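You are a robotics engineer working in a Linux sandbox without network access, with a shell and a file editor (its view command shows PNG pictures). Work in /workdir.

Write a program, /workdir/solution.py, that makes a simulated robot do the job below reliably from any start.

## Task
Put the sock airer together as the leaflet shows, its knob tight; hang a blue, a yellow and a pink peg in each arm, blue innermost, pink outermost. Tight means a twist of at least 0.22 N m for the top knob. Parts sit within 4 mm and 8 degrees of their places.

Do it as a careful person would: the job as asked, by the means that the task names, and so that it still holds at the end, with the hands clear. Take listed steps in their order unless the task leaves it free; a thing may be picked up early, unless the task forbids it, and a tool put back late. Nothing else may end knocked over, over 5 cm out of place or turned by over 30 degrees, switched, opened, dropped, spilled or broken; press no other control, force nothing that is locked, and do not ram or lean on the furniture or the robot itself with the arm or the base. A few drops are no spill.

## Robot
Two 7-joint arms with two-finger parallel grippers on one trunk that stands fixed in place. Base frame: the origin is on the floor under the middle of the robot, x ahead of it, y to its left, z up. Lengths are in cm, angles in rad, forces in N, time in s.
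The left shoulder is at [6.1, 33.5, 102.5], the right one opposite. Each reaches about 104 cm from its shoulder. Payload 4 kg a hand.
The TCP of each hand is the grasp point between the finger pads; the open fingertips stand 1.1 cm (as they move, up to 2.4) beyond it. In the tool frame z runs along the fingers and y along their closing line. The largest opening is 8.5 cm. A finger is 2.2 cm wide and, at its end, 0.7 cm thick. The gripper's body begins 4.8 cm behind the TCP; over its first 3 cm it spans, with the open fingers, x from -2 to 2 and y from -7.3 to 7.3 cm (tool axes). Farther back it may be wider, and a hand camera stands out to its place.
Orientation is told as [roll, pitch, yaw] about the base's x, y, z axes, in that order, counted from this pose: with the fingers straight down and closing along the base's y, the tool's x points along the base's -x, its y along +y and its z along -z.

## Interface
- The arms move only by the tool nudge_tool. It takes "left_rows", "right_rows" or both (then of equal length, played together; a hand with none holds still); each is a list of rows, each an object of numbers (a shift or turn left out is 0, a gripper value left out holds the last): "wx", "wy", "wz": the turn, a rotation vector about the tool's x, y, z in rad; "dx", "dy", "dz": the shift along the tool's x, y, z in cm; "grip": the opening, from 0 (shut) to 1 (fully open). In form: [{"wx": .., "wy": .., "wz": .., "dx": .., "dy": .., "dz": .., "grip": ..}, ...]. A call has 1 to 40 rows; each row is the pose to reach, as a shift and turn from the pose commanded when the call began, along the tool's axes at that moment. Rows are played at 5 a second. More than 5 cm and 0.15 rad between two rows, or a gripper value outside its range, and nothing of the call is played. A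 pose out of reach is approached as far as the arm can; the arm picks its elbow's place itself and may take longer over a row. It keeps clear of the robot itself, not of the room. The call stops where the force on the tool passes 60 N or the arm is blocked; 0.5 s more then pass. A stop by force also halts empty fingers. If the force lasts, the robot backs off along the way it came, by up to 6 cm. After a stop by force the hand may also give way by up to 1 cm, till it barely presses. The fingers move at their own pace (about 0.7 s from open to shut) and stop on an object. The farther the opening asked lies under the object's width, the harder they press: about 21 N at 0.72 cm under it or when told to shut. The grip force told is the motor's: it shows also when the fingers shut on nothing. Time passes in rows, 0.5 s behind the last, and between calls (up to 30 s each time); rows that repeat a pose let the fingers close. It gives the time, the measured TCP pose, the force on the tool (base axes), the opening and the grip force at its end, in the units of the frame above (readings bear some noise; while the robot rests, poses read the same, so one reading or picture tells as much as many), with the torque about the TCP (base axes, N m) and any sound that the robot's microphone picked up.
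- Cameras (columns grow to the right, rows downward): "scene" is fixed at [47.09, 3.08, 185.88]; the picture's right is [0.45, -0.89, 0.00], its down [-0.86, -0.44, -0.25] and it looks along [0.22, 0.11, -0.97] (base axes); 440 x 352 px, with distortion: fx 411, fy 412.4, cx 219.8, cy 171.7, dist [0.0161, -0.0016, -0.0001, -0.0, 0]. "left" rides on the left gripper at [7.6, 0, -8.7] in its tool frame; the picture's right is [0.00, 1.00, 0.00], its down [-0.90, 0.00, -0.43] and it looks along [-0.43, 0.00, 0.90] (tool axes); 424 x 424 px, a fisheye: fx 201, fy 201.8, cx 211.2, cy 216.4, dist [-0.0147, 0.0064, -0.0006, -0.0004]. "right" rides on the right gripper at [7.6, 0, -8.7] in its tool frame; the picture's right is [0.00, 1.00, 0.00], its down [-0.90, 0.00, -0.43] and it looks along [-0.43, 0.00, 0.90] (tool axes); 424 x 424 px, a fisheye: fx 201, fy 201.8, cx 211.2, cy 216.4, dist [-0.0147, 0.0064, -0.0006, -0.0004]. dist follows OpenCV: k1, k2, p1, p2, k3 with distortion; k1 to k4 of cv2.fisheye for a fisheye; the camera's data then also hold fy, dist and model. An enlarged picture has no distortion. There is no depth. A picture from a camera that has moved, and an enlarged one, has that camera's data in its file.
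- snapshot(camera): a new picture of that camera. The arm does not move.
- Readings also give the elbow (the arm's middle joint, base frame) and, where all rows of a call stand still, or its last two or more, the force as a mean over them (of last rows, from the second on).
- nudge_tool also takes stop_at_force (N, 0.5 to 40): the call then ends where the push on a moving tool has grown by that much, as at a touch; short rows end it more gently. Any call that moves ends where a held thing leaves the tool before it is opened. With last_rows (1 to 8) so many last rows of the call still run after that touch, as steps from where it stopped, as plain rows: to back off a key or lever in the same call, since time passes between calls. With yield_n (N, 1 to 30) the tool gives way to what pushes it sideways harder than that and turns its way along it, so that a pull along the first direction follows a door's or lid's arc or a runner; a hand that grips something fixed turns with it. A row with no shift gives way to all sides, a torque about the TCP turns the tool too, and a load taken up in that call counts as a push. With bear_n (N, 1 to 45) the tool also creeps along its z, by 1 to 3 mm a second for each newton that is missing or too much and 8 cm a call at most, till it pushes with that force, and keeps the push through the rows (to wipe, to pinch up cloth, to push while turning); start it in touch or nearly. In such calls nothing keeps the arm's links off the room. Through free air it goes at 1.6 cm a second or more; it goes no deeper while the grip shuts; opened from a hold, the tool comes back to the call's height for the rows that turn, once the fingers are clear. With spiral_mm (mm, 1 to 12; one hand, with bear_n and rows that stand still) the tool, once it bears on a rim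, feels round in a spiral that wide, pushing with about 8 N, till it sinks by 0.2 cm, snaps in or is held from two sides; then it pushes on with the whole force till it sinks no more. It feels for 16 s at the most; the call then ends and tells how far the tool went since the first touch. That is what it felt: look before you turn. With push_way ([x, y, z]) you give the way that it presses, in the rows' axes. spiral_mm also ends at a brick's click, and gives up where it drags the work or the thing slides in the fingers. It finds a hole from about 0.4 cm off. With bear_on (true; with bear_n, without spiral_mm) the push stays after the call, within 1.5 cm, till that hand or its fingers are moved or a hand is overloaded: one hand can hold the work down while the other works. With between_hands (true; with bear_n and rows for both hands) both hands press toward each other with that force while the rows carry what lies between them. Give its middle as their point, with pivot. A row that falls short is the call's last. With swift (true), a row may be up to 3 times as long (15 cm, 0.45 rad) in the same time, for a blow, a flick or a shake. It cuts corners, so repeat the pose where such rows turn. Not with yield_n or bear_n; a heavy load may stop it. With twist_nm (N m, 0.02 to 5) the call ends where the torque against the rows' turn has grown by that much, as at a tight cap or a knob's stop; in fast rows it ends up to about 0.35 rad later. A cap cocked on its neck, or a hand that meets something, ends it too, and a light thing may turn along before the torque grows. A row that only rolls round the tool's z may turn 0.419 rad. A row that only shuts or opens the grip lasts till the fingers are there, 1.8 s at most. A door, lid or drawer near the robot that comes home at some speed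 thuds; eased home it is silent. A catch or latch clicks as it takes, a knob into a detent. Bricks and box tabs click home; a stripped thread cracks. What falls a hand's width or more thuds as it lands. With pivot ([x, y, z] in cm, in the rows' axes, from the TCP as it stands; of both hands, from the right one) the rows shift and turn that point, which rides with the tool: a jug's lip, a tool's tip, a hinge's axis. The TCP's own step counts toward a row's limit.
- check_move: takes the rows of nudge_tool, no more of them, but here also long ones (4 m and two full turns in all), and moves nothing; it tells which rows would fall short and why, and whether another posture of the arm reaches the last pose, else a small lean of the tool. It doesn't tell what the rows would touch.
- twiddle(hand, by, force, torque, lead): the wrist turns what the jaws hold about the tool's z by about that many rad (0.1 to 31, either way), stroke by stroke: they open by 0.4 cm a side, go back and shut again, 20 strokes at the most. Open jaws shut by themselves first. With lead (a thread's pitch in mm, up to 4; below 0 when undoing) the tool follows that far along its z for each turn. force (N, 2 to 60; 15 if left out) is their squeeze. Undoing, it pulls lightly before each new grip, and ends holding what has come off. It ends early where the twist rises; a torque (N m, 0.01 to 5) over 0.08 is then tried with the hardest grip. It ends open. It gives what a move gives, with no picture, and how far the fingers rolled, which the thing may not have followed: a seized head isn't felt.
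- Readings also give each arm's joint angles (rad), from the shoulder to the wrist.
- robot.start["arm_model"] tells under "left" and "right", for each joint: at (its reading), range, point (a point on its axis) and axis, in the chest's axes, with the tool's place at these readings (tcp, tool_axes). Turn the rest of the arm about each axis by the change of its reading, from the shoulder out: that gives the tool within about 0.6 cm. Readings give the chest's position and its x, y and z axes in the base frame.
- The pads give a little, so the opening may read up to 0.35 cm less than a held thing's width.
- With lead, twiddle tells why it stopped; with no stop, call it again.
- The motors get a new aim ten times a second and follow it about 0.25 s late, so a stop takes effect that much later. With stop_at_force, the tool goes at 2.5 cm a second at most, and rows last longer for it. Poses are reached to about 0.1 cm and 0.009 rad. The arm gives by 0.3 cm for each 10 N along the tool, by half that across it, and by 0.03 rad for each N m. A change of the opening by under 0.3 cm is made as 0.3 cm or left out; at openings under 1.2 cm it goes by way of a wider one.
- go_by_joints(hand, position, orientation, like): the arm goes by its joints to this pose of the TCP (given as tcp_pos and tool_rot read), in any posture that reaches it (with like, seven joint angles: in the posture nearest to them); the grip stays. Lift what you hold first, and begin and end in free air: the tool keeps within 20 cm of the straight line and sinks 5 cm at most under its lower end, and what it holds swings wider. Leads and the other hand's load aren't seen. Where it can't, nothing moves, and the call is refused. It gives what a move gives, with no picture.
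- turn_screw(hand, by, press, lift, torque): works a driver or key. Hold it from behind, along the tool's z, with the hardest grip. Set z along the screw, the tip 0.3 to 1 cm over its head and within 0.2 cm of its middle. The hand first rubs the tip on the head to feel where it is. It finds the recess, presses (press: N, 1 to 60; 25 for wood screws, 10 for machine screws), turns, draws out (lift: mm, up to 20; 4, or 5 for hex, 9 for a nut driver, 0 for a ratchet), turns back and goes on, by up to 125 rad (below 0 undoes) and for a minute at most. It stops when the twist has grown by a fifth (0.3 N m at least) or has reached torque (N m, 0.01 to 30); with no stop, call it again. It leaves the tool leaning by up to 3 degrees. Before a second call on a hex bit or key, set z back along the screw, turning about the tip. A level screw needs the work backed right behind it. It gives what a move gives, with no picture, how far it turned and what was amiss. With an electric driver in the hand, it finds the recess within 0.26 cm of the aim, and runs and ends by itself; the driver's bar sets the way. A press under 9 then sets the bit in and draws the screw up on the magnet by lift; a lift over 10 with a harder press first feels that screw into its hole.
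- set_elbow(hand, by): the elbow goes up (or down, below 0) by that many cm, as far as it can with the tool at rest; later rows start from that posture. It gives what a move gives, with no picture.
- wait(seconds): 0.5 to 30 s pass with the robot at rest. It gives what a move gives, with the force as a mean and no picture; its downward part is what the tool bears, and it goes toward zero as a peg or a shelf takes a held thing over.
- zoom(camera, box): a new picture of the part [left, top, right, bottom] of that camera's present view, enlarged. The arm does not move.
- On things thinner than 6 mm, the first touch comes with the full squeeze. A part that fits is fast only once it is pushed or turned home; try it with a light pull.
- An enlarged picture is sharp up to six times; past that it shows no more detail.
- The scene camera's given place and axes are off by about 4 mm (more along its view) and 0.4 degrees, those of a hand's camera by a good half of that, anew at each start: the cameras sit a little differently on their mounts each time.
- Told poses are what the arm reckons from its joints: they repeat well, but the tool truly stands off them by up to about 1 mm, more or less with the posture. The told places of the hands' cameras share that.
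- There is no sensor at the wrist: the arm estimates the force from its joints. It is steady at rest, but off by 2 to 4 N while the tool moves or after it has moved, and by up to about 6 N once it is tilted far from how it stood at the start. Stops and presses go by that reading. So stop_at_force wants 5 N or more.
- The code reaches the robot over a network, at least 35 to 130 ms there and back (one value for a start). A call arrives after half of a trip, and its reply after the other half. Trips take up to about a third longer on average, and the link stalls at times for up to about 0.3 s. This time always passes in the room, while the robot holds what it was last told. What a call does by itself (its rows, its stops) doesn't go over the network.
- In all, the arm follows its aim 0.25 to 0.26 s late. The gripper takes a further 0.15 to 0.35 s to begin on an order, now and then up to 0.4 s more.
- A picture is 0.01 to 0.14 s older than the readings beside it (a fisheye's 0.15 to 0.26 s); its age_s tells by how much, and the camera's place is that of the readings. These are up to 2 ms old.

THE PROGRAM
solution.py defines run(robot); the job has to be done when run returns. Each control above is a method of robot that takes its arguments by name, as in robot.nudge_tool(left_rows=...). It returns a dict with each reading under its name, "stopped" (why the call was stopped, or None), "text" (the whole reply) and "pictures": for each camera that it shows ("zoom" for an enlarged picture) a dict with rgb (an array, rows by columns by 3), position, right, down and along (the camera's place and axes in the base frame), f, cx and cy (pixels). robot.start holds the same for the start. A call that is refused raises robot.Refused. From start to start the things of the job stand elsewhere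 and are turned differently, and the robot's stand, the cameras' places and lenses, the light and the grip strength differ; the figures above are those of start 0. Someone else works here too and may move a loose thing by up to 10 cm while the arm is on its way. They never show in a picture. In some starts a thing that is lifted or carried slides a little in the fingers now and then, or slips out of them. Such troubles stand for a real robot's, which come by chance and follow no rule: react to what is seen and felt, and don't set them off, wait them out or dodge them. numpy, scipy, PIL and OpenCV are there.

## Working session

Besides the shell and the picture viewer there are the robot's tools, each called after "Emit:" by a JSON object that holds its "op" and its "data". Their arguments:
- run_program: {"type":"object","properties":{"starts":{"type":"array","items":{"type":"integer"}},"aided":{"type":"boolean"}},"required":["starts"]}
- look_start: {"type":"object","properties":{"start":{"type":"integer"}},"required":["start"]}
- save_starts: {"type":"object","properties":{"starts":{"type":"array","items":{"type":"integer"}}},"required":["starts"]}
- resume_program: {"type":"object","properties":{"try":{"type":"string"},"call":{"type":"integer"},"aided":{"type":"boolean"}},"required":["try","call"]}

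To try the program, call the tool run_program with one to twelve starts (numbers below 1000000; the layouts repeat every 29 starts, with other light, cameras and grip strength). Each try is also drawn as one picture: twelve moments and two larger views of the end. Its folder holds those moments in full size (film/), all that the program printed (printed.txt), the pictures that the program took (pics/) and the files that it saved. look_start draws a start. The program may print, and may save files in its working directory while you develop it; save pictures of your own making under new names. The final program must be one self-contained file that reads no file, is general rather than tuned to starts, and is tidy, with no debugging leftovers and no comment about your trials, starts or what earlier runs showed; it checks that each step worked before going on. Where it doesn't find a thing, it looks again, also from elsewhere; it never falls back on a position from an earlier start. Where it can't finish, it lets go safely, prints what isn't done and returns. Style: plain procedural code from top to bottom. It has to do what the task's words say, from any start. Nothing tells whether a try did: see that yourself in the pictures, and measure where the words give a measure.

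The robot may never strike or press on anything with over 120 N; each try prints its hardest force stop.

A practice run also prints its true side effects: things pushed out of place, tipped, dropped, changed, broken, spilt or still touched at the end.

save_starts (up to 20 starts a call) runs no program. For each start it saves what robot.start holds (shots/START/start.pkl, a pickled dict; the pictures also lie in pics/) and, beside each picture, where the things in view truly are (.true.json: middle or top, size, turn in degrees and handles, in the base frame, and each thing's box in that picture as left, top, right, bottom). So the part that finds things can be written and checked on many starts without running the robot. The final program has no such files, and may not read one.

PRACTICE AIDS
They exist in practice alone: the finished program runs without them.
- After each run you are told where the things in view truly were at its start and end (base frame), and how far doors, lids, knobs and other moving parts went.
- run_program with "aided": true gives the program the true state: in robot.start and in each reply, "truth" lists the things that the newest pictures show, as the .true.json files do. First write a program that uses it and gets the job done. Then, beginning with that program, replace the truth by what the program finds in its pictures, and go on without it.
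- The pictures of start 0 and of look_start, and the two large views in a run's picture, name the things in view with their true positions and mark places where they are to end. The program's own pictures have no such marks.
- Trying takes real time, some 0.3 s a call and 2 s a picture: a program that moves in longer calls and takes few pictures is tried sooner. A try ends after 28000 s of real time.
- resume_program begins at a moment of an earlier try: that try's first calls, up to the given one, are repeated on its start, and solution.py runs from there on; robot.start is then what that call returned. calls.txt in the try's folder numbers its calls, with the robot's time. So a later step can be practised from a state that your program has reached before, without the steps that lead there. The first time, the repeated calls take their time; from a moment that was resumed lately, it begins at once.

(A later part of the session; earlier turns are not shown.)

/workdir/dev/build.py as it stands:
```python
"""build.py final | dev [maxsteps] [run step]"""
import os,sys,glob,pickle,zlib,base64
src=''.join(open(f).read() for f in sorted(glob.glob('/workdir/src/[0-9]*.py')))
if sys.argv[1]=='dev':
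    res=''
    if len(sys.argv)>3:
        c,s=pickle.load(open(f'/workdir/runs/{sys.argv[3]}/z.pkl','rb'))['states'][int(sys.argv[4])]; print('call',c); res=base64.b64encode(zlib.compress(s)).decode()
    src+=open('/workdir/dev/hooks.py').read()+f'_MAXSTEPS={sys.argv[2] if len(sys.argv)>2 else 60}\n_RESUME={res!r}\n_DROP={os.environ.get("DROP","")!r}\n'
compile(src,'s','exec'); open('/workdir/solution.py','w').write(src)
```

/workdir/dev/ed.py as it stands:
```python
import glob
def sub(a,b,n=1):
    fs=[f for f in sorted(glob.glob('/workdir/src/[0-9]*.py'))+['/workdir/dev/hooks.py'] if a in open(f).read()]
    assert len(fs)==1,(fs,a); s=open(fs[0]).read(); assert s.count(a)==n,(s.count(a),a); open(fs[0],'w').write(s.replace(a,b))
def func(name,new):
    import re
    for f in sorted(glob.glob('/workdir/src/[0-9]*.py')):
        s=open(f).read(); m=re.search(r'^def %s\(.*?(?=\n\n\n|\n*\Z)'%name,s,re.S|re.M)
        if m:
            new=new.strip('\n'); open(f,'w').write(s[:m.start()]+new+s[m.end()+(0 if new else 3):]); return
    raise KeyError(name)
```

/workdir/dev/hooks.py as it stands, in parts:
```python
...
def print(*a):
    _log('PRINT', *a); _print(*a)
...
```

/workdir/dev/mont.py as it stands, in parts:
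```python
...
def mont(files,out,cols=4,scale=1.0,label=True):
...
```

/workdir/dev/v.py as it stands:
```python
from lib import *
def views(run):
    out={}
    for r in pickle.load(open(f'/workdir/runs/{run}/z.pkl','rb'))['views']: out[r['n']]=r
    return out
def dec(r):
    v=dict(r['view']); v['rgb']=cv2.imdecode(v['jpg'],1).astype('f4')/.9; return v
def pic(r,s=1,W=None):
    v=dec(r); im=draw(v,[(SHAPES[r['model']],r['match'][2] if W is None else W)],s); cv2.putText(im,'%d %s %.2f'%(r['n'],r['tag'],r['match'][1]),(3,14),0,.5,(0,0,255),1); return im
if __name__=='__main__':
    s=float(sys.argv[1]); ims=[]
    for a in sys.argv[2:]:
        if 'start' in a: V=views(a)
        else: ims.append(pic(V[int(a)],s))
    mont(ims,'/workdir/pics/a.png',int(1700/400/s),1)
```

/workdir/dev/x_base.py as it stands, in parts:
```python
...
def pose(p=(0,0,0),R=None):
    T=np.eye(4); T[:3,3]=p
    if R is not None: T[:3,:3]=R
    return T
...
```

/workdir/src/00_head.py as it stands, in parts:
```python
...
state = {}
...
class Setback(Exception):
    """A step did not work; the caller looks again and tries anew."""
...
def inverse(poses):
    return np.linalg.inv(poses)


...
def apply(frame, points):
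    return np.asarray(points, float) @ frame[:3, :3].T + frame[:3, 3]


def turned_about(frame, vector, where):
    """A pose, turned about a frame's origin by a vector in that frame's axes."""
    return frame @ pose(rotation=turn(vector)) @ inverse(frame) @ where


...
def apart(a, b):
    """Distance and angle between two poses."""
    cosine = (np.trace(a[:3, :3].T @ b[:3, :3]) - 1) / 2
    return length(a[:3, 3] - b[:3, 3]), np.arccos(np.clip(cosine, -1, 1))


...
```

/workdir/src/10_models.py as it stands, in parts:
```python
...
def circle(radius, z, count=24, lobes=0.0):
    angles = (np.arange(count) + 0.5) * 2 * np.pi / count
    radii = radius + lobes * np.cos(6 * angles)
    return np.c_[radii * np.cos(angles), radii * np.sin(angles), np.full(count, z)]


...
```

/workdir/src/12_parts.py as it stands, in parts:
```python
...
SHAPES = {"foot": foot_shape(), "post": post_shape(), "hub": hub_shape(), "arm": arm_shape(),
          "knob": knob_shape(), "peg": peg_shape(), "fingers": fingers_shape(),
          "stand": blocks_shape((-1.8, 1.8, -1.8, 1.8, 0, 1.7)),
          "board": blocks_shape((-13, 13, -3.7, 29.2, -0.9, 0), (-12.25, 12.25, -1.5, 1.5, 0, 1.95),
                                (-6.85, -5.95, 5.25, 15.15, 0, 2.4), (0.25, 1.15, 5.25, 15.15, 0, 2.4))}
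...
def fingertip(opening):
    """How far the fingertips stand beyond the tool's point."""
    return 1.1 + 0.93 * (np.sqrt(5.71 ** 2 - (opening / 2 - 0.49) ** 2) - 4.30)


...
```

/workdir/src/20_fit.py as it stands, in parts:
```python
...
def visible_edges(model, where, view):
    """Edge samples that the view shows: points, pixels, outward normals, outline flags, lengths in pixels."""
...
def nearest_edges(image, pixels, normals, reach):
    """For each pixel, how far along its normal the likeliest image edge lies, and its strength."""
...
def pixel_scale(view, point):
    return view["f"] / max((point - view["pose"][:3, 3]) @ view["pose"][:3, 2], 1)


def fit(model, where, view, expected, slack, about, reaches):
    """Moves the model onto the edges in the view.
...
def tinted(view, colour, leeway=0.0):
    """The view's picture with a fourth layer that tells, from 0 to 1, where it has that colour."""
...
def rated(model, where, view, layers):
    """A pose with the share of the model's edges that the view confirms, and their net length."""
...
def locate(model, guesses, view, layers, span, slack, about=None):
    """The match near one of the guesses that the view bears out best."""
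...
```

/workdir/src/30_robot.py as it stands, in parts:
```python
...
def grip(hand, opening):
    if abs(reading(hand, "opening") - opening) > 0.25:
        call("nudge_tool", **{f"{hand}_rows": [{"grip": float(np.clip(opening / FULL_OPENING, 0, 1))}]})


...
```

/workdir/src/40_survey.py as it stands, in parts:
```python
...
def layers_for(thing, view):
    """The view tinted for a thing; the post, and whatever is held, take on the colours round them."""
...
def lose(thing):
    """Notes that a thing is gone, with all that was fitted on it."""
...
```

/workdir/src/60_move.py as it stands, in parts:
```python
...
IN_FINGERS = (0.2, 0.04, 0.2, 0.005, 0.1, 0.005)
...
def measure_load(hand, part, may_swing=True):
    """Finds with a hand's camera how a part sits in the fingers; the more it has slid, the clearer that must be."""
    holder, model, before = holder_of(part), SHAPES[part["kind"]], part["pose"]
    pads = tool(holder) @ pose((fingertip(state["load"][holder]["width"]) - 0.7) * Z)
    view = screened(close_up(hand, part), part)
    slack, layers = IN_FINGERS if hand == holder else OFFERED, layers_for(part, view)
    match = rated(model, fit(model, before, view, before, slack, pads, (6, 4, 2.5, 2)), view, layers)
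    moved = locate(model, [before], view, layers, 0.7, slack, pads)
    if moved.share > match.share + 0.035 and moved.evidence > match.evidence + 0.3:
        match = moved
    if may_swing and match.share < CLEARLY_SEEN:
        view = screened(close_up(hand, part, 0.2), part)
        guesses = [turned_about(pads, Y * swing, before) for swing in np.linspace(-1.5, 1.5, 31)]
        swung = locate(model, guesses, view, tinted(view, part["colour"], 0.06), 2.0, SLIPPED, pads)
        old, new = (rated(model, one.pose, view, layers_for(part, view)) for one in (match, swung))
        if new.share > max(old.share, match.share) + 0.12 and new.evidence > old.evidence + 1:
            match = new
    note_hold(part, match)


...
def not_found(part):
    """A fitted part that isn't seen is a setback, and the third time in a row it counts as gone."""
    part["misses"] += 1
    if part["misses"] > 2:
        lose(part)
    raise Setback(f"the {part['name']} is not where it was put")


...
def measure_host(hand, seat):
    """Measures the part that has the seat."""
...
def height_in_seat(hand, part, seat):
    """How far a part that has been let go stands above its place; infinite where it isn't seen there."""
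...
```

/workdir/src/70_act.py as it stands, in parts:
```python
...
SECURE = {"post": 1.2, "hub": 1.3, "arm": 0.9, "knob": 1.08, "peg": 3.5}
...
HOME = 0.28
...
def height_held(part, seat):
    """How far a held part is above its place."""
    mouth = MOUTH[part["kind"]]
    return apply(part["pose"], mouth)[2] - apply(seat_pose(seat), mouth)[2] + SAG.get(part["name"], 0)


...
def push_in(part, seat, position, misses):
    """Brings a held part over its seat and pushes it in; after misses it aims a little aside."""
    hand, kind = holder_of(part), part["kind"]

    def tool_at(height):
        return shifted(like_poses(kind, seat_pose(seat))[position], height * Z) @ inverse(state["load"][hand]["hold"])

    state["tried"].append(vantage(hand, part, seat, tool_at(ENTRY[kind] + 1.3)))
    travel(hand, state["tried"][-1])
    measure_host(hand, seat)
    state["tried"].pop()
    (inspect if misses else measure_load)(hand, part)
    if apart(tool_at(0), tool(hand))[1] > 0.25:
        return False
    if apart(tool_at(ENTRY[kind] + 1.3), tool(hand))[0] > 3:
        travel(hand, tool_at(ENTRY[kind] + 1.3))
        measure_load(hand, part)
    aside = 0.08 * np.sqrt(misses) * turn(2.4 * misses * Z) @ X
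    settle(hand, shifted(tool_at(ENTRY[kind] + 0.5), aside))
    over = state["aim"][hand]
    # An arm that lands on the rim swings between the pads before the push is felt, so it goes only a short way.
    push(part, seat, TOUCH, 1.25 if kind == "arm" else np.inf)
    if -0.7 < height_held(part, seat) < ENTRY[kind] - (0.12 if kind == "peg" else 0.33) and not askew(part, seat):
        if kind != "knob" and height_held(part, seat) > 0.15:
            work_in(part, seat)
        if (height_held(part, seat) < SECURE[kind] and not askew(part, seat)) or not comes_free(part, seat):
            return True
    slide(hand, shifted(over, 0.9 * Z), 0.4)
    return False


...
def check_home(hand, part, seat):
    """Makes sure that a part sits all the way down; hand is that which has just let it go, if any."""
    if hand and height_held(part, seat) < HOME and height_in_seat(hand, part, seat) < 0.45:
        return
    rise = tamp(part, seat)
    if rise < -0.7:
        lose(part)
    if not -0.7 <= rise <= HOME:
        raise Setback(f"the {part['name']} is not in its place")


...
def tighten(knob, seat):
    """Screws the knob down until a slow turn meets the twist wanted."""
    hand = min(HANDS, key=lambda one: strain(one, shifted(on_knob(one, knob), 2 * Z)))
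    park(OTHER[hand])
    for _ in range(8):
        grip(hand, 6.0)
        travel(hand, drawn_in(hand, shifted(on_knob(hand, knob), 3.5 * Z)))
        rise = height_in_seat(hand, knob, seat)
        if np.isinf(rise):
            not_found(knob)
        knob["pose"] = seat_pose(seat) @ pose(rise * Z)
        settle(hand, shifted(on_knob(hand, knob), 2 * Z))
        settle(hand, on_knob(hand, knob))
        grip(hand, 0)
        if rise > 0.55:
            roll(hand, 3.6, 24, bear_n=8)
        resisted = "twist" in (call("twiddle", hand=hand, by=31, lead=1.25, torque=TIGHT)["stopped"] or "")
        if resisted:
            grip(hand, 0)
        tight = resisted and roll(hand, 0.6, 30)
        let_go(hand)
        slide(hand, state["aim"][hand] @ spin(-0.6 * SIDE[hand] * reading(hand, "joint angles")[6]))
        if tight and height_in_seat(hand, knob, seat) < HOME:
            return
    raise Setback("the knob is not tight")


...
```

View /workdir/pics/a.png

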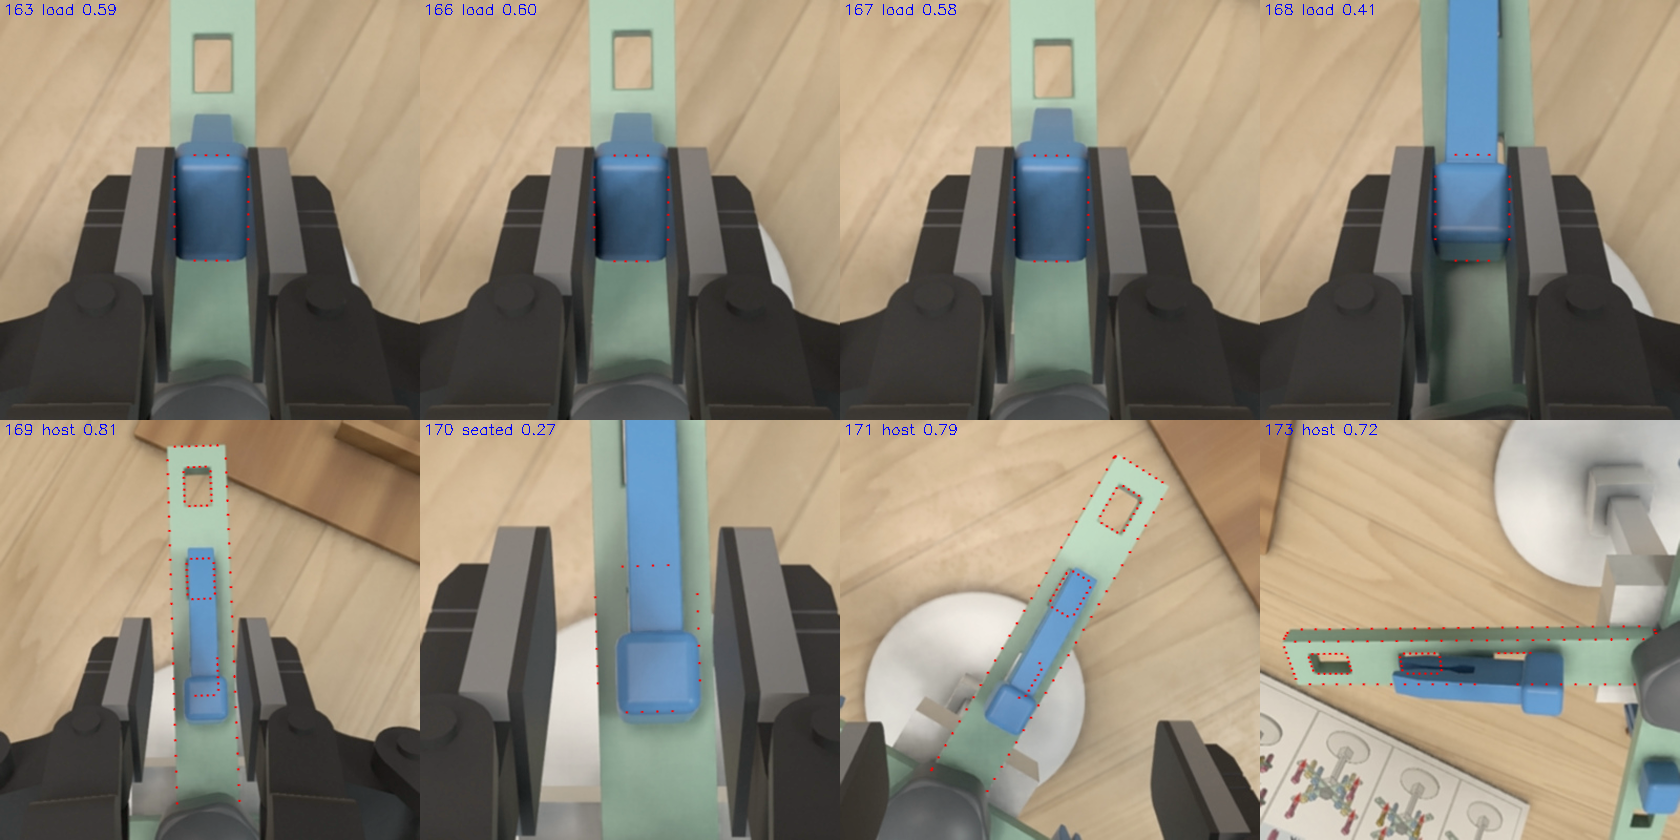

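```bash
cd /workdir/dev; export OMP_NUM_THREADS=1 OPENBLAS_NUM_THREADS=1; cat > t20.py <<'EOF'
from v import *
V=views('032_start123'); ims=[]
for n in (158,159,161,162):
    r=V[n]; ims.append(pic(r,1.05))
for n in (158,159,161,162):
    r=V[n]; v=dec(r); L=tinted(v,'blue',.08); W=r['match'][2]; pads=r['tool']@pose((fingertip(1.4)-.7)*Z); o=[]
    for sw in np.arange(-.1,.41,.05):
        G=turned_about(pads,Y*sw,W); m=rated(SHAPES['peg'],fit(SHAPES['peg'],G,v,G,(0.2,0.04,0.2,.005,.005,.005),pads,(6,4,2.5,2)),v,L); o.append(m)
    print(n,' '.join('%.2f/%.1f'%(m.share,m.evidence) for m in o)); ims.append(pic(r,1.05,max(o[3:],key=lambda m:m.evidence).pose))
mont(ims,'/workdir/pics/a.png',4,1)
EOF
python t20.py; cat ../src/12_parts.py | grep -n -i -A12 "peg" | head -50; sed -n '/^def stance_costs/,/^def best_way/p' ../src/50_plan.py
```

```text
158 0.63/2.3 0.63/2.4 0.59/2.2 0.58/2.1 0.54/1.8 0.52/1.7 0.49/1.5 0.43/0.9 0.40/0.6 0.38/0.4 0.29/-0.6
159 0.63/2.1 0.65/2.3 0.66/2.3 0.61/2.0 0.57/1.7 0.58/1.9 0.62/2.2 0.55/1.9 0.50/1.5 0.47/1.3 0.44/1.0
161 0.59/1.9 0.58/1.8 0.60/1.9 0.57/1.7 0.56/1.7 0.51/1.5 0.52/1.5 0.52/1.7 0.43/0.9 0.40/0.6 0.33/-0.1
162 0.61/2.0 0.60/1.9 0.60/2.0 0.58/1.8 0.59/1.9 0.53/1.6 0.45/1.0 0.53/1.7 0.44/0.9 0.41/0.7 0.36/0.2
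49:def peg_shape():
50-    shank = loft([rectangle(0.54, 0.45, -6), rectangle(0.7, 0.45, -5.05), rectangle(0.7, 0.45, -1.4)], skip=(1, 2))
51-    solids = boxes((-1, 1, -0.7, 0.7, -1.4, 0), (-0.65, 0.65, -0.45, 0.45, -6, 0))
52-    return shape([block(1, 0.7, -1.4, 0, 0.22), shank], solids, 0.12)
53-
54-
55-def blocks_shape(*spans):
56-    edges = [block((x1 - x0) / 2, (y1 - y0) / 2, z0, z1, 0, (x0 + x1) / 2, (y0 + y1) / 2)
57-             for x0, x1, y0, y1, z0, z1 in spans]
58-    return shape(edges, boxes(*spans))
59-
60-
61-def fingers_shape():
--
80:          "knob": knob_shape(), "peg": peg_shape(), "fingers": fingers_shape(),
81-          "stand": blocks_shape((-1.8, 1.8, -1.8, 1.8, 0, 1.7)),
82-          "board": blocks_shape((-13, 13, -3.7, 29.2, -0.9, 0), (-12.25, 12.25, -1.5, 1.5, 0, 1.95),
83-                                (-6.85, -5.95, 5.25, 15.15, 0, 2.4), (0.25, 1.15, 5.25, 15.15, 0, 2.4))}
84-SHAPES["hub on post"] = joined([(SHAPES["hub"], np.eye(4)), (SHAPES["post"], pose(-14.6 * Z))])
85:HOLDERS = {"peg": [pose((4.2 * k - 10.5, 0, 6)) for k in range(6)], "post": [pose((5, 22.7, 0))]}
86-
87-
88-def fingertip(opening):
89-    """How far the fingertips stand beyond the tool's point."""
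90-    return 1.1 + 0.93 * (np.sqrt(5.71 ** 2 - (opening / 2 - 0.49) ** 2) - 4.30)
91-
92-
93-def hand_solids(opening, closed=None):
94-    """The gripper as boxes in the tool's frame; with closed, all that it sweeps as it comes and shuts that far."""
95-    closed, back = (opening, 0) if closed is None else (closed, 6)
96-    inner, outer, tip = closed / 2, opening / 2, fingertip(closed)
97-    finger = boxes((-0.8, 0.8, inner, outer + 0.7, tip - 1, tip),
def stance_costs(table, where, solids, base, rise):
    """For each hand and grasp, the cost of holding a part there, and of coming and going."""
    poses = where @ table["poses"]
    costs = np.array([base + strain(hand, poses) + 0.2 * strain(hand, shifted(poses, Z * rise))
                      + 0.1 * strain(hand, poses @ pose(-3 * Z)) for hand in HANDS])
    open_ones = np.isfinite(costs).any(0)
    costs[:, open_ones] += crowding(table["hands"][open_ones], placed(inverse(where), solids))
    return costs


def failures(poses):
    """A cost for tool poses near those that have been tried in vain."""
    return 4.0 * sum(np.abs((poses - one) * (2, 2, 2, 1)).max((-1, -2)) < 1 for one in state["tried"])


def picking_costs(part, solids=None):
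    table, solids = state["grasps"][part["kind"]], obstacles(part) if solids is None else solids
    poses = part["pose"] @ table["poses"]
    lean = np.arccos(np.clip(-poses[:, 2, 2], -1, 1))
    base = table["holding"] + failures(poses) + (lean / (70 * DEG)) ** 2
    if not part["standing"]:
        base += 3 * hidden((poses @ CAMERA)[:, :3], apply(part["pose"], SHAPES[part["kind"]]["middle"]), solids)
    return stance_costs(table, part["pose"], solids, np.where(lean < 85 * DEG, base, np.inf), 3)


def like_poses(kind, where):
    return [where @ spin(2 * np.pi * k / SYMMETRY[kind]) for k in range(SYMMETRY[kind])]


def seating_costs(part, where, table):
    """For each like position in the seat, each hand and each grasp, the cost of putting the part in."""
    return np.array([stance_costs(table, one, obstacles(part), table["seating"], ENTRY[part["kind"]] + 1.5)
                     for one in like_poses(part["kind"], where)])


def meeting_poses(kind):
    """Poses over the table in which a part might pass from hand to hand."""
    spots = apply(bench_frame(), [(x, 12, 0) for x in range(-36, 37, 12)])
    spots = sorted(spots, key=lambda spot: max(length(spot - SHOULDER[hand]) for hand in HANDS))[:3]
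    turns = Rotation.random(250, random_state=0).as_matrix()
    return np.array([pose(spot + Z * height - rotation @ SHAPES[kind]["middle"], rotation)
                     for spot in spots for height in (20, 30) for rotation in turns])


def meeting_strain(hand, meetings, grasp):
    """The strain of holding the part at each meeting, with the wrist on its own side and well up."""
    poses = meetings @ grasp
    wrists = wrist_of(hand, poses) + SHOULDER[hand]
    aside = SIDE[hand] * np.cross(unit(meetings[:, :3, 3] * (1, 1, 0)), wrists)[:, 2]
    cost = strain(hand, poses) + 0.2 * strain(hand, poses @ HOVER) + 0.3 * (1 + poses[:, 2, 2]) ** 2
    return np.where((aside > 8) & (wrists[:, 2] > 88), cost + failures(poses) + 0.01 * (poses[:, 2, 3] - 90), np.inf)


def best_handover(part, giver, table, before, after):
    """The cheapest way to pass a part on: its cost, the giver's and taker's grasps, and the meeting pose.

    before holds the costs so far for the giver's grasps in table, after those to come for the taker's.
    """
    taking, meetings, solids = state["grasps"][part["kind"]], meeting_poses(part["kind"]), obstacles(part)
    after = after + taking["holding"] + HANDOVER_COST
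    takers = np.argsort(after)[:min(np.isfinite(after).sum(), 120)]
    strains = np.array([meeting_strain(OTHER[giver], meetings, grasp) for grasp in taking["poses"][takers]])
    best = np.inf, None, None, None
    for given in np.argsort(before):
        if before[given] + after.min() + 0.5 >= best[0]:
            break
        costs = before[given] + after[takers] + crowding(taking["hands"][takers], grown(table["hands"][given], 0.6))
        fitting = np.nonzero(costs < best[0])[0]
        costs = costs[fitting, None] + strains[fitting] + meeting_strain(giver, meetings, table["poses"][given])
        for row, meeting in zip(*np.unravel_index(np.argsort(costs, None)[:200], costs.shape)):
            if costs[row, meeting] >= best[0]:
                break
            taken = takers[fitting[row]]
            if clearance(placed(meetings[meeting], np.r_[table["hands"][given], taking["hands"][taken]]), solids) > 3:
                best = costs[row, meeting], given, taken, meetings[meeting]
    return best


def passing_costs(part, giver, after):
    """For a spread of the giver's grasps, the rough cost of passing the part on and having it seated."""
    table = state["grasps"][part["kind"]]
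    takers = np.argsort(after + table["holding"])[:25]
    costs = np.full(len(table["poses"]), np.inf)
    firm = np.nonzero(table["holding"] < 1.5)[0]
    for given in np.random.default_rng(0).permutation(firm)[:250]:
        nearness = crowding(table["hands"][takers], grown(table["hands"][given], 0.8))
        costs[given] = HANDOVER_COST + 1.5 + np.min((after + table["holding"])[takers] + nearness)
    return costs


def best_way(part, where, table, before):
```

View /workdir/pics/a.png

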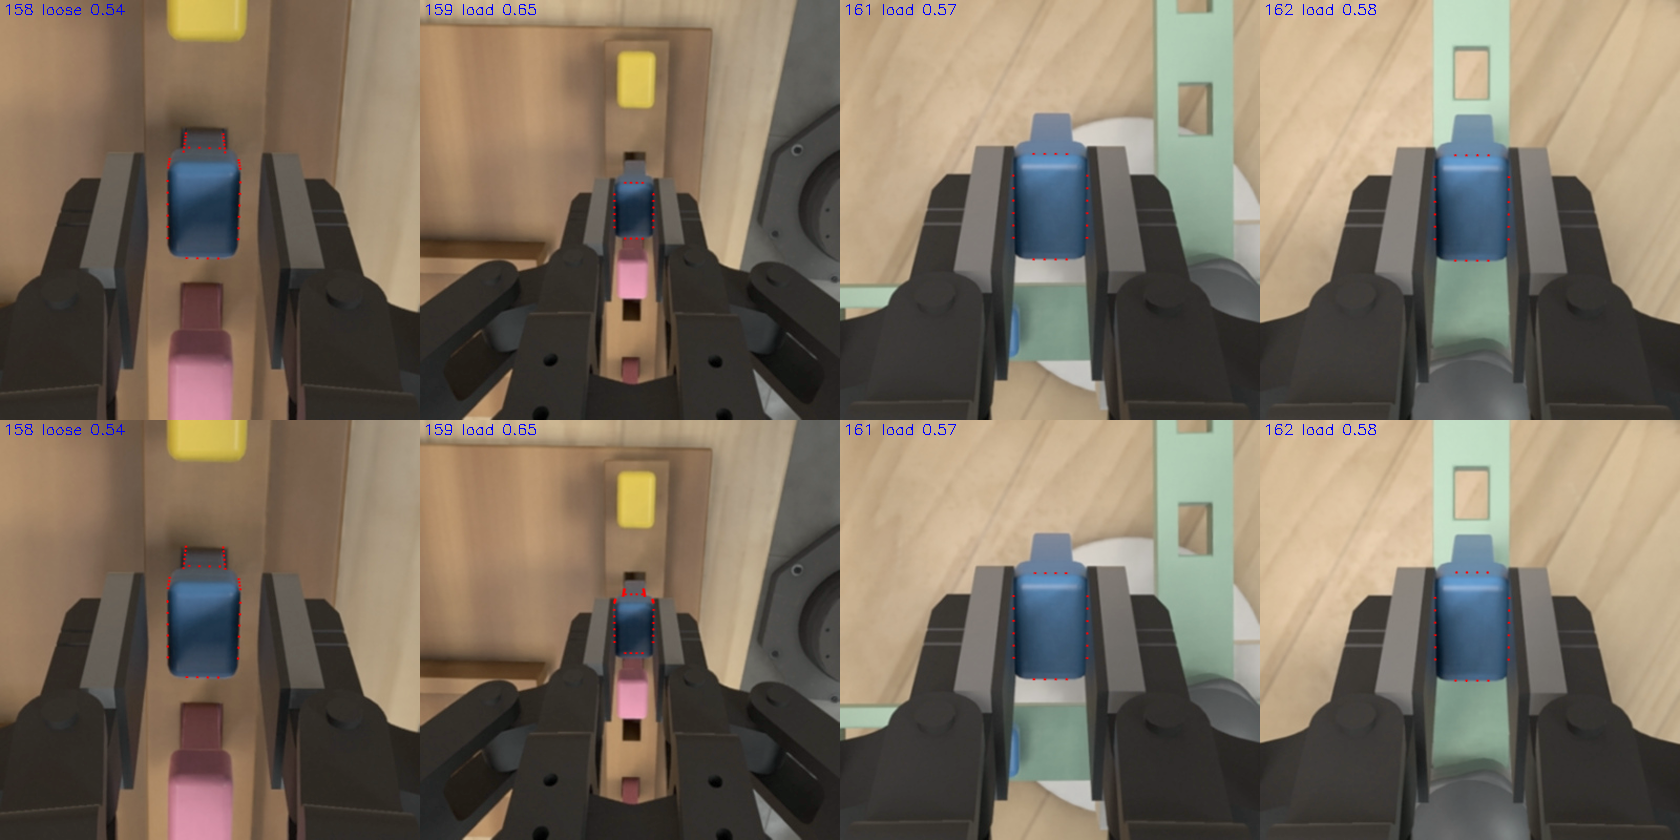

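```bash
cd /workdir/dev; export OMP_NUM_THREADS=1 OPENBLAS_NUM_THREADS=1; cat > q2.py <<'EOF'
import re,glob,sys,numpy as np
low=[]
for f in sorted(glob.glob(f'/workdir/runs/{sys.argv[1]}*/log.txt')):
    L=open(f).read().split('\n')
    for i,l in enumerate(L):
        if 'moved in hand' in l:
            a,b=[np.array(x.split(),float) for x in re.findall(r'\[(.*?)\]',l)]
            if abs(a).max()>.3 or abs(b).max()>5: print(f[18:-8],L[i-1][14:60],a,b,'AFTER PRESS'*('press' in L[i-2]))
        if 'seated' in l and 'peg' in l: low.append(float(re.search(r' q(\S+)',l)[1]))
print(np.sort(low)[:15],len(low))
EOF
python q2.py 032; cat > t20.py <<'EOF'
from v import *
V=views('032_start123'); H=inverse(V[158]['tool'])@V[158]['match'][2]; H[1,3]=0
for n in (159,161,162):
    r=V[n]; v=dec(r); L=tinted(v,'blue',.08); W=r['match'][2]; pads=r['tool']@pose((fingertip(1.4)-.7)*Z)
    for G in ([W],[r['tool']@H],[W,r['tool']@H]):
        m=locate(SHAPES['peg'],G,v,L,.7,IN_FINGERS,pads); print(n,len(G),'%.2f/%.1f'%(m.share,m.evidence),np.round(apart(m.pose,r['tool']@H),2))
EOF
python t20.py
```

```text
start115 v173 load left q0.65 e3.5 yellow peg#10 [66.79 [-0.32 -0.01  0.39] [-0.06  1.92 -0.01] 
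start122 v9 load left q0.53 e5.8 post#3 [48.57 54.08 83 [-0.03 -0.02  1.27] [ -0.42 -16.79  -0.09] AFTER PRESS
start122 v130 load left q0.72 e4.2 yellow peg#9 [56.29  [-0.19  0.    0.63] [-0.07  0.42  0.02] 
start122 v186 load left q0.58 e2.2 pink peg#15 [52.55 6 [ 0.05 -0.    0.04] [ 0.   -8.42 -0.  ] AFTER PRESS
start123 v159 load left q0.65 e2.3 blue peg#7 [ 57.22 - [-0.36  0.    0.56] [ -0.   -17.08   0.  ] 
start126 v146 load left q0.57 e1.8 blue peg#8 [ 57.4  - [-0.31  0.    0.5 ] [-1.000e-02 -1.713e+01  1.000e-02] 
start128 v79 load right q0.72 e6.8 knob#21 [61.78 10.59 [-0.37 -0.   -0.25] [-0.   -2.   -0.01] 
start128 v160 load left q0.67 e3.1 yellow peg#9 [61.24  [-0.3  -0.01  0.34] [0.1  0.18 0.01] 
[0.27 0.39 0.39 0.4  0.41 0.42 0.44 0.45 0.46 0.48 0.48 0.49 0.5  0.5
 0.51] 134
159 1 0.66/2.3 [0.7 0.3]
159 1 0.47/1.3 [0.06 0.01]
159 2 0.66/2.3 [0.7 0.3]
161 1 0.60/1.9 [0.73 0.29]
161 1 0.50/1.5 [0.06 0.01]
161 2 0.60/1.9 [0.73 0.29]
162 1 0.60/2.0 [0.75 0.29]
162 1 0.50/1.6 [0.05 0.01]
162 2 0.60/2.0 [0.75 0.29]
```

```bash
cd /workdir/dev; export OMP_NUM_THREADS=1 OPENBLAS_NUM_THREADS=1; cat > t21.py <<'EOF'
from v import *
def detail(v,W,L,kind='peg',s=3,box=(110,90,290,280)):
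    _,px,n,o,ln=visible_edges(SHAPES[kind],W,v); off,st=nearest_edges(v['rgb'],px,n,2.5); f=st*np.exp(-(off/1.5)**2)
    im=cv2.resize((255*(np.clip(v['rgb'],0,255)/255)**.8).astype('u1'),None,fx=s,fy=s,interpolation=cv2.INTER_CUBIC)
    for u,k,oo in zip(px,f,o): cv2.circle(im,tuple(np.round((u+.5)*s).astype(int)),3 if oo else 2,(int(255*(1-k)),int(255*k),0),-1)
    return im[box[1]*s:box[3]*s,box[0]*s:box[2]*s]
if __name__=='__main__':
  V=views('032_start123'); H=inverse(V[158]['tool'])@V[158]['match'][2]; H[1,3]=0; ims=[]
  r=V[161]; v=dec(r); L=tinted(v,'blue',.08); W=r['match'][2]; pads=r['tool']@pose((fingertip(1.4)-.7)*Z)
  for G in ([W],[r['tool']@H]): ims.append(detail(v,locate(SHAPES['peg'],G,v,L,.7,IN_FINGERS,pads).pose,L))
  for n,r in V.items():
    if r['tag']=='load' and r['colour']=='blue' and V.get(n-1,r)['tag']=='host' and n<157: v=dec(r); ims.append(detail(v,r['match'][2],None)); print(n,r['match'][:2])
  mont(ims[:6],'/workdir/pics/a.png',3,1)
EOF
python t21.py; cat ../src/10_models.py; sed -n '/^def hand_solids/,$p' ../src/12_parts.py
```

```text
131 (np.float64(2.966736577792055), np.float64(0.613222276147369))
141 (np.float64(3.2546971943199834), np.float64(0.6399869167467085))
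151 (np.float64(2.2159579520654558), np.float64(0.6386946781382995))
# ---------------------------------------------------------------- shapes of the parts

def rectangle(half_x, half_y, z, x=0.0, y=0.0):
    return np.array([(1, -1, 0), (1, 1, 0), (-1, 1, 0), (-1, -1, 0)]) * (half_x, half_y, 0) + (x, y, z)


def circle(radius, z, count=24, lobes=0.0):
    angles = (np.arange(count) + 0.5) * 2 * np.pi / count
    radii = radius + lobes * np.cos(6 * angles)
    return np.c_[radii * np.cos(angles), radii * np.sin(angles), np.full(count, z)]


def edge(start, end, face_a, face_b, rounding):
    """Samples of one edge; each is a row of point, stretch of edge, both faces' normals and rounding."""
    size = length(end - start)
    count = max(int(round(4.5 * size ** 0.65)), 1) if size > 0.6 else 1
    points = start + (end - start) * ((np.arange(count) + 0.8) / (count + 0.6))[:, None]
    return np.c_[points, np.tile(np.r_[(end - start) / count, face_a, face_b, rounding], (count, 1))]


def loft(rings, rounding=0.0, ribs=True, skip=()):
    """The edges of a body that joins the rings, lowest first, less the rings in skip."""
    rings = np.array(rings)
    nexts = np.roll(rings, -1, 1)
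    walls = unit(np.cross(nexts[:-1] - rings[:-1], rings[1:] - rings[:-1]))
    faces = np.concatenate([[walls[0] * 0 - Z], walls, [walls[0] * 0 + Z]])
    edges = []
    for level, corner in np.ndindex(rings.shape[:2]):
        here = rings[level, corner]
        if level not in skip:
            edges.append(edge(here, nexts[level, corner], *faces[level:level + 2, corner], rounding))
        if ribs and level < len(walls):
            sides = walls[level, corner - 1], walls[level, corner]
            edges.append(edge(here, rings[level + 1, corner], *sides, rounding))
    return np.concatenate(edges)


def rim(ring, face):
    """The edges of a hole's mouth."""
    return np.concatenate([edge(a, b, face, face, 0.0) for a, b in zip(ring, np.roll(ring, -1, 0))])


def block(half_x, half_y, low, high, rounding=0.0, x=0.0, y=0.0, skip=()):
    rings = [rectangle(half_x - rounding, half_y - rounding, z, x, y) for z in (low + rounding, high - rounding)]
    return loft(rings, rounding, skip=skip)


def hand_solids(opening, closed=None):
    """The gripper as boxes in the tool's frame; with closed, all that it sweeps as it comes and shuts that far."""
    closed, back = (opening, 0) if closed is None else (closed, 6)
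    inner, outer, tip = closed / 2, opening / 2, fingertip(closed)
    finger = boxes((-0.8, 0.8, inner, outer + 0.7, tip - 1, tip),
                   (-1.1, 1.1, inner, outer + 0.7, tip - 3.8, tip - 0.3),
                   (-0.75, 0.75, inner, outer + 1.35, tip - 4.8, tip - 0.75),
                   (-1.9, 1.9, inner, outer + 3.05, tip - 7.5, tip - 4.3))
    body = boxes((-2, 2, -6.6, 6.6, -9.5 - back, -4.8), (-3.8, 3.8, -4.3, 4.3, -15, -6.5),
                 (-4.7, 4.7, -4.7, 4.7, -35, -15), (-5.7, -3, -2, 2, -11 - back, -6.3),
                 (6.7, 10.1, -1.4, 1.4, -12 - back, -8.3), (3, 8.5, -4.6, 4.6, -19 - back, -12))
    return np.concatenate([finger, placed(spin(np.pi), finger), body])


def finger_screens(opening):
    """What the gripper hides from its own camera."""
    inner, tip = opening / 2, fingertip(opening)
    finger = boxes((-1.15, 1.15, inner + 0.1, inner + 0.8, tip - 4, tip + 0.05),
                   (-0.8, 0.8, inner + 0.1, inner + 1.4, tip - 4.8, tip - 0.6),
                   (-1.9, 1.9, inner + 0.1, inner + 3.05, tip - 7.5, tip - 4.6))
    return np.concatenate([finger, placed(spin(np.pi), finger), boxes((-2, 2, -6.6, 6.6, -9.5, -5.35))])
```

View /workdir/pics/a.png

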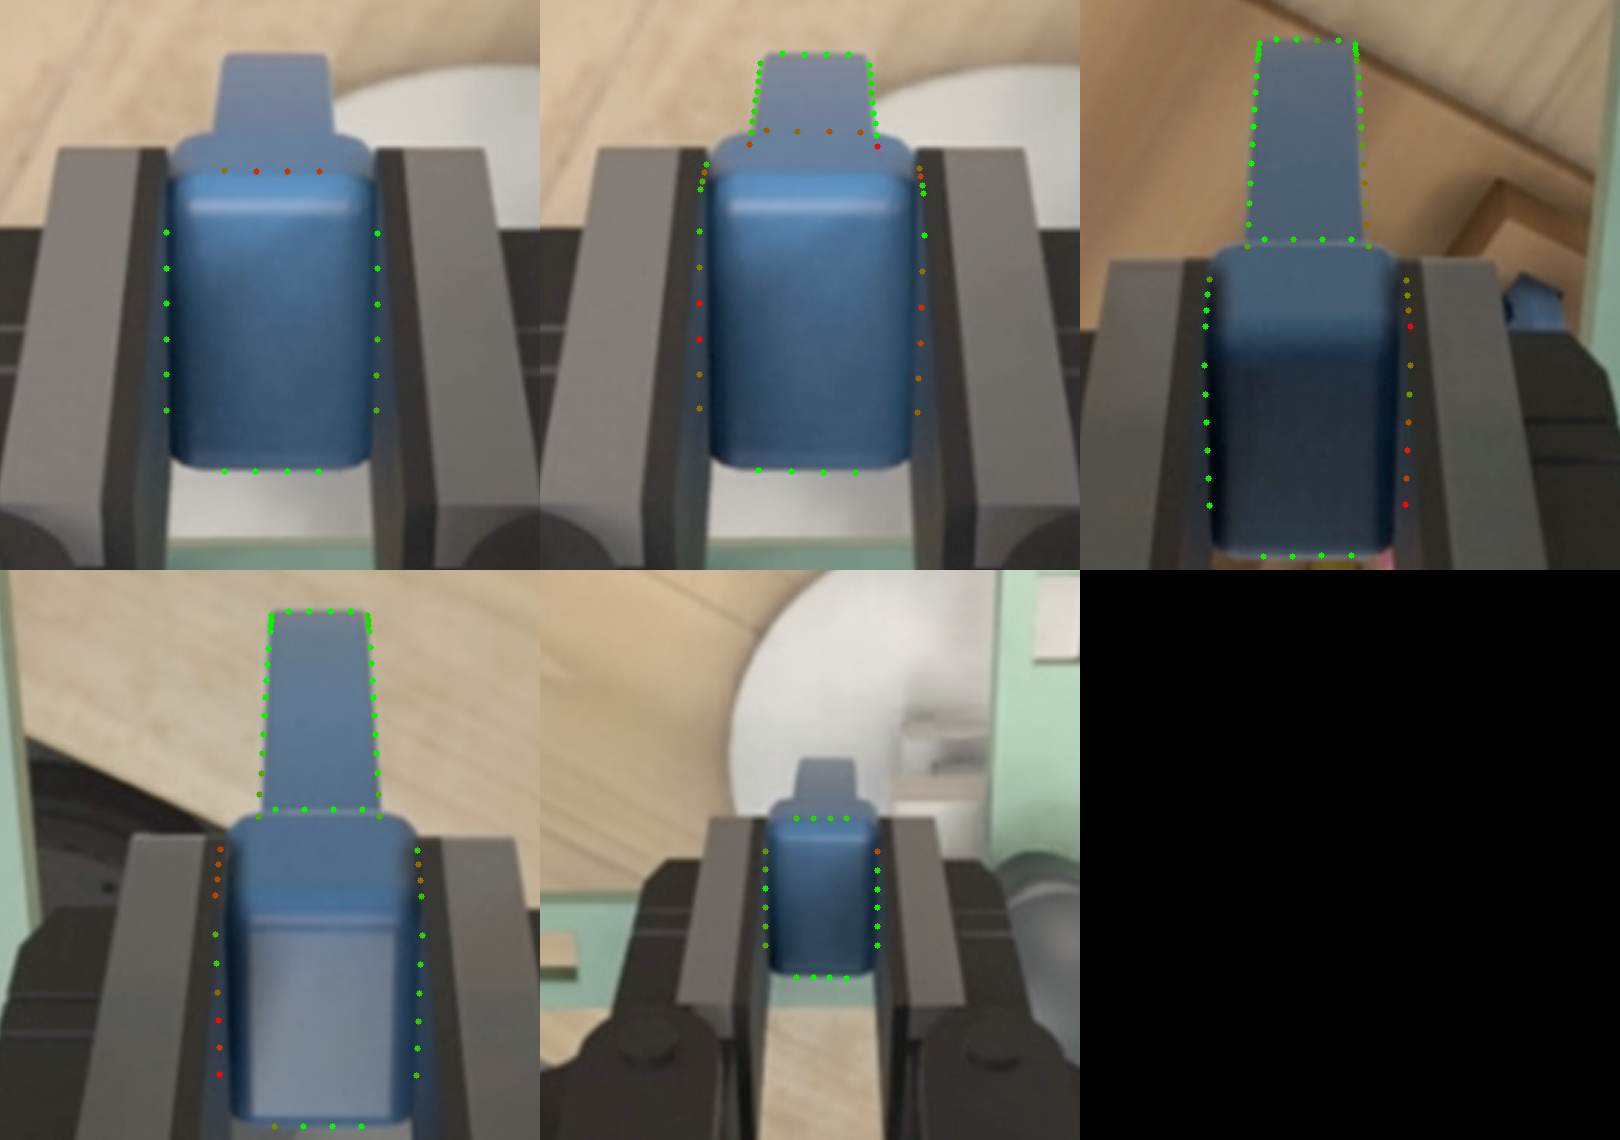

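```bash
cd /workdir/dev; export OMP_NUM_THREADS=1 OPENBLAS_NUM_THREADS=1; cat > t22.py <<'EOF'
from v import *
import collections
S=collections.defaultdict(list)
for d in sorted(glob.glob('/workdir/runs/032*')):
    V=views(d.split('/')[-1])
    for n,r in V.items():
        if r['kind']!='peg' or r['tag'] not in('loose','load'): continue
        v=dec(r); W=r['match'][2]; dist=apart(v['pose'],W)[0]
        if r['tag']=='load' and V.get(n-1,r)['tag']!='host': continue
        P,px,nn,o,ln=visible_edges(SHAPES['peg'],W,v); off,st=nearest_edges(v['rgb'],px,nn,4.5); sc=np.array([pixel_scale(v,p) for p in apply(W,P)])
        for nm,m in (('head y',(abs(P[:,1])>.6)&(abs(P[:,0])<.8)&(P[:,2]>-.6)),('head x',(abs(P[:,1])<.5)&(abs(P[:,0])>.8)&(P[:,2]>-1.45)),('shank y',(abs(P[:,1])>.44)&(P[:,2]<-1.6))):
            m=m&(st>.5)
            if m.sum()>5: S[(r['tag'],'near' if dist<13 else 'far',r['colour'],nm)].append(np.mean(off[m]/sc[m]))
for k in sorted(S): print(k,len(S[k]),'%.3f +- %.3f'%(np.median(S[k]),np.std(S[k])))
EOF
python t22.py; grep -B3 -A3 " v14[789] \| v15[012] " ../runs/032_start123/log.txt | cut -c1-170 | head -30
```

```text
('load', 'far', 'blue', 'head x') 12 -0.003 +- 0.006
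('load', 'far', 'blue', 'head y') 12 -0.007 +- 0.013
('load', 'far', 'blue', 'shank y') 9 -0.003 +- 0.005
('load', 'far', 'pink', 'head x') 6 -0.000 +- 0.003
('load', 'far', 'pink', 'head y') 7 -0.005 +- 0.012
('load', 'far', 'pink', 'shank y') 7 0.007 +- 0.005
('load', 'far', 'yellow', 'head x') 6 -0.001 +- 0.005
('load', 'far', 'yellow', 'head y') 6 -0.015 +- 0.011
('load', 'far', 'yellow', 'shank y') 6 -0.002 +- 0.003
('load', 'near', 'blue', 'head x') 35 -0.002 +- 0.006
('load', 'near', 'blue', 'head y') 36 -0.017 +- 0.012
('load', 'near', 'blue', 'shank y') 35 -0.001 +- 0.008
('load', 'near', 'pink', 'head x') 35 -0.003 +- 0.009
('load', 'near', 'pink', 'head y') 37 -0.009 +- 0.013
('load', 'near', 'pink', 'shank y') 35 0.005 +- 0.008
('load', 'near', 'yellow', 'head x') 33 0.002 +- 0.007
('load', 'near', 'yellow', 'head y') 39 -0.009 +- 0.014
('load', 'near', 'yellow', 'shank y') 39 0.000 +- 0.009
('loose', 'far', 'blue', 'head x') 59 0.001 +- 0.007
('loose', 'far', 'blue', 'head y') 65 -0.003 +- 0.005
('loose', 'far', 'blue', 'shank y') 43 0.006 +- 0.007
('loose', 'far', 'pink', 'head x') 53 -0.000 +- 0.006
('loose', 'far', 'pink', 'head y') 57 0.002 +- 0.004
('loose', 'far', 'pink', 'shank y') 49 0.002 +- 0.004
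('loose', 'far', 'yellow', 'head x') 55 -0.004 +- 0.010
('loose', 'far', 'yellow', 'head y') 57 -0.000 +- 0.005
('loose', 'far', 'yellow', 'shank y') 47 0.005 +- 0.005
('loose', 'near', 'blue', 'head x') 39 -0.002 +- 0.009
('loose', 'near', 'blue', 'head y') 41 -0.002 +- 0.003
('loose', 'near', 'blue', 'shank y') 34 0.008 +- 0.007
('loose', 'near', 'pink', 'head x') 39 -0.001 +- 0.010
('loose', 'near', 'pink', 'head y') 42 0.000 +- 0.004
('loose', 'near', 'pink', 'shank y') 39 0.003 +- 0.004
('loose', 'near', 'yellow', 'head x') 35 -0.007 +- 0.007
('loose', 'near', 'yellow', 'head y') 39 -0.001 +- 0.004
('loose', 'near', 'yellow', 'shank y') 39 0.005 +- 0.006
 613   1138   rise 0.00
 613   1138 STEP 12 blue peg 2 real 1807 cpu 186
 613   1138 way blue peg left cost 1.7  g7 at [-0.51  0.    1.36] z [ 0.26  0.   -0.97] y [-0. -1. -0.] hold 0.3
 616   1145   v147 loose left q0.56 e1.7 blue peg#8 [ 56.65 -10.96  75.9 ] y-85.6 t0.1 ERR [ 0.05  0.04 -0.  ] y0 t0
 620   1152   press None left [ 0.11 -0.02  0.02] F [0.2 0.6 1. ] 
 621   1152   v148 loose left q0.55 e1.8 blue peg#8 [ 56.67 -10.98  75.9 ] y-85.8 t0.1 ERR [ 0.07  0.02 -0.  ] y0 t0
 625   1156   v149 load left q0.53 e1.7 blue peg#8 [56.51 -9.21 78.72] y-85.2 t45.5 ERR [-0.09  1.89  0.02] y1 t45
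 625   1156      moved in hand [0. 0. 0.] [ 0. -0.  0.] op 1.4
 625   1156 way blue peg left cost 1.3  g0 at [-0.59 -0.    1.41] z [ 0.26  0.   -0.96] y [ 0. -1. -0.] hold 0.3
 628   1166   v150 host left q0.86 e27.6 arm#20 [75.04 24.69 89.32] y29.0 t0.2 ERR [ 0.04 -0.01  0.02] y0 t0
 630   1166   v151 load left q0.64 e2.2 blue peg#8 [68.27 25.75 94.46] y28.3 t17.2 ERR [-0.83 -0.35 -0.44] y0 t16
 630   1166      moved in hand [-0.    0.04  0.05] [-0.06 -0.64  0.01] op 1.4
 634   1170   v152 load left q0.61 e2.4 blue peg#8 [73.54 23.82 95.12] y29.1 t0.4 ERR [0.04 0.02 0.12] y0 t-1
 634   1170      moved in hand [0.   0.01 0.03] [-0.01 -0.19 -0.  ] op 1.4
 638   1177   ! nudge_tool left stopped in row 12 (left hand): the force on the tool changed by as much as was asked; the commanded pose now lies on the row's line, as fa
 638   1177   press None left [0.07 0.04 4.71] F [0.4 0.9 0.7] off seat [0.05 0.01 3.79]
```

```bash
cd /workdir && cat > /tmp/e.py <<'EOF'
import sys; sys.path.insert(0,'dev')
from ed import *
sub('''        old, new = (rated(model, one.pose, view, layers_for(part, view)) for one in (match, swung))
        if new.share > max(old.share, match.share) + 0.12 and new.evidence > old.evidence + 1:
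''','''        old, new = (rated(model, one.pose, view, layers_for(part, view)) for one in (match, swung))
        if new.share > max(old.share, match.share) + 0.12 and new.evidence > max(old.evidence, match.evidence) + 1.4:
''')
sub('''        if (height_held(part, seat) < SECURE[kind] and not askew''','''        if (-0.7 < height_held(part, seat) < SECURE[kind] and not askew''')
sub('''    measure_host(hand, seat)
    state["tried"].pop()
    grip(hand, opening)
''','''    measure_host(hand, seat)
    if kind == "peg" and np.isinf(height_in_seat(hand, part, seat)):
        not_found(part)
    state["tried"].pop()
    grip(hand, opening)
''')
sub('''    if rise < -0.7:
        lose(part)
    if not -0.7 <= rise <= HOME:
        raise Setback(f"the {part['name']} is not in its place")
''','''    if not -0.7 <= rise <= HOME:
        not_found(part, surely=rise < -0.7)
''')
func('not_found','''def not_found(part, surely=False):
    """A fitted part that isn't seen or felt in its place is a setback; the third time in a row it counts as gone."""
    part["misses"] += 1
    if surely or part["misses"] > 2:
        lose(part)
    raise Setback(f"the {part['name']} is not in its place")
''')
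EOF
python /tmp/e.py; cat > dev/q3.py <<'EOF'
import re,glob,sys,numpy as np,collections
H=collections.defaultdict(list)
for f in sorted(glob.glob(f'/workdir/runs/{sys.argv[1]}*/log.txt')):
    L=open(f).read().split('\n'); last=None
    for l in L:
        if 'off seat' in l: last=float(re.search(r'off seat \[(.*)\]',l)[1].split()[2])
        if ' seated ' in l and last is not None: H[re.search(r' e\S+ (.*?)#',l)[1]].append(last); last=None
for k,v in H.items(): print(k,np.sort(v)[:5],np.sort(v)[-3:])
EOF
python dev/q3.py 032; python dev/build.py dev
```

```text
post [0.03 0.03 0.04 0.06 0.08] [0.15 0.19 0.24]
hub [-0.04  0.01  0.02  0.03  0.04] [0.09 0.1  0.15]
arm [-0.32 -0.28 -0.28 -0.26 -0.23] [0.15 0.16 0.21]
knob [0.61 0.69 0.71 0.71 0.71] [0.75 0.75 0.79]
blue peg [-0.99 -0.36 -0.25 -0.2  -0.19] [-0.02  0.01  0.02]
yellow peg [-0.66 -0.52 -0.49 -0.39 -0.39] [-0.1  -0.09 -0.09]
pink peg [-1.37 -0.75 -0.6  -0.53 -0.5 ] [-0.18 -0.17 -0.13]
```

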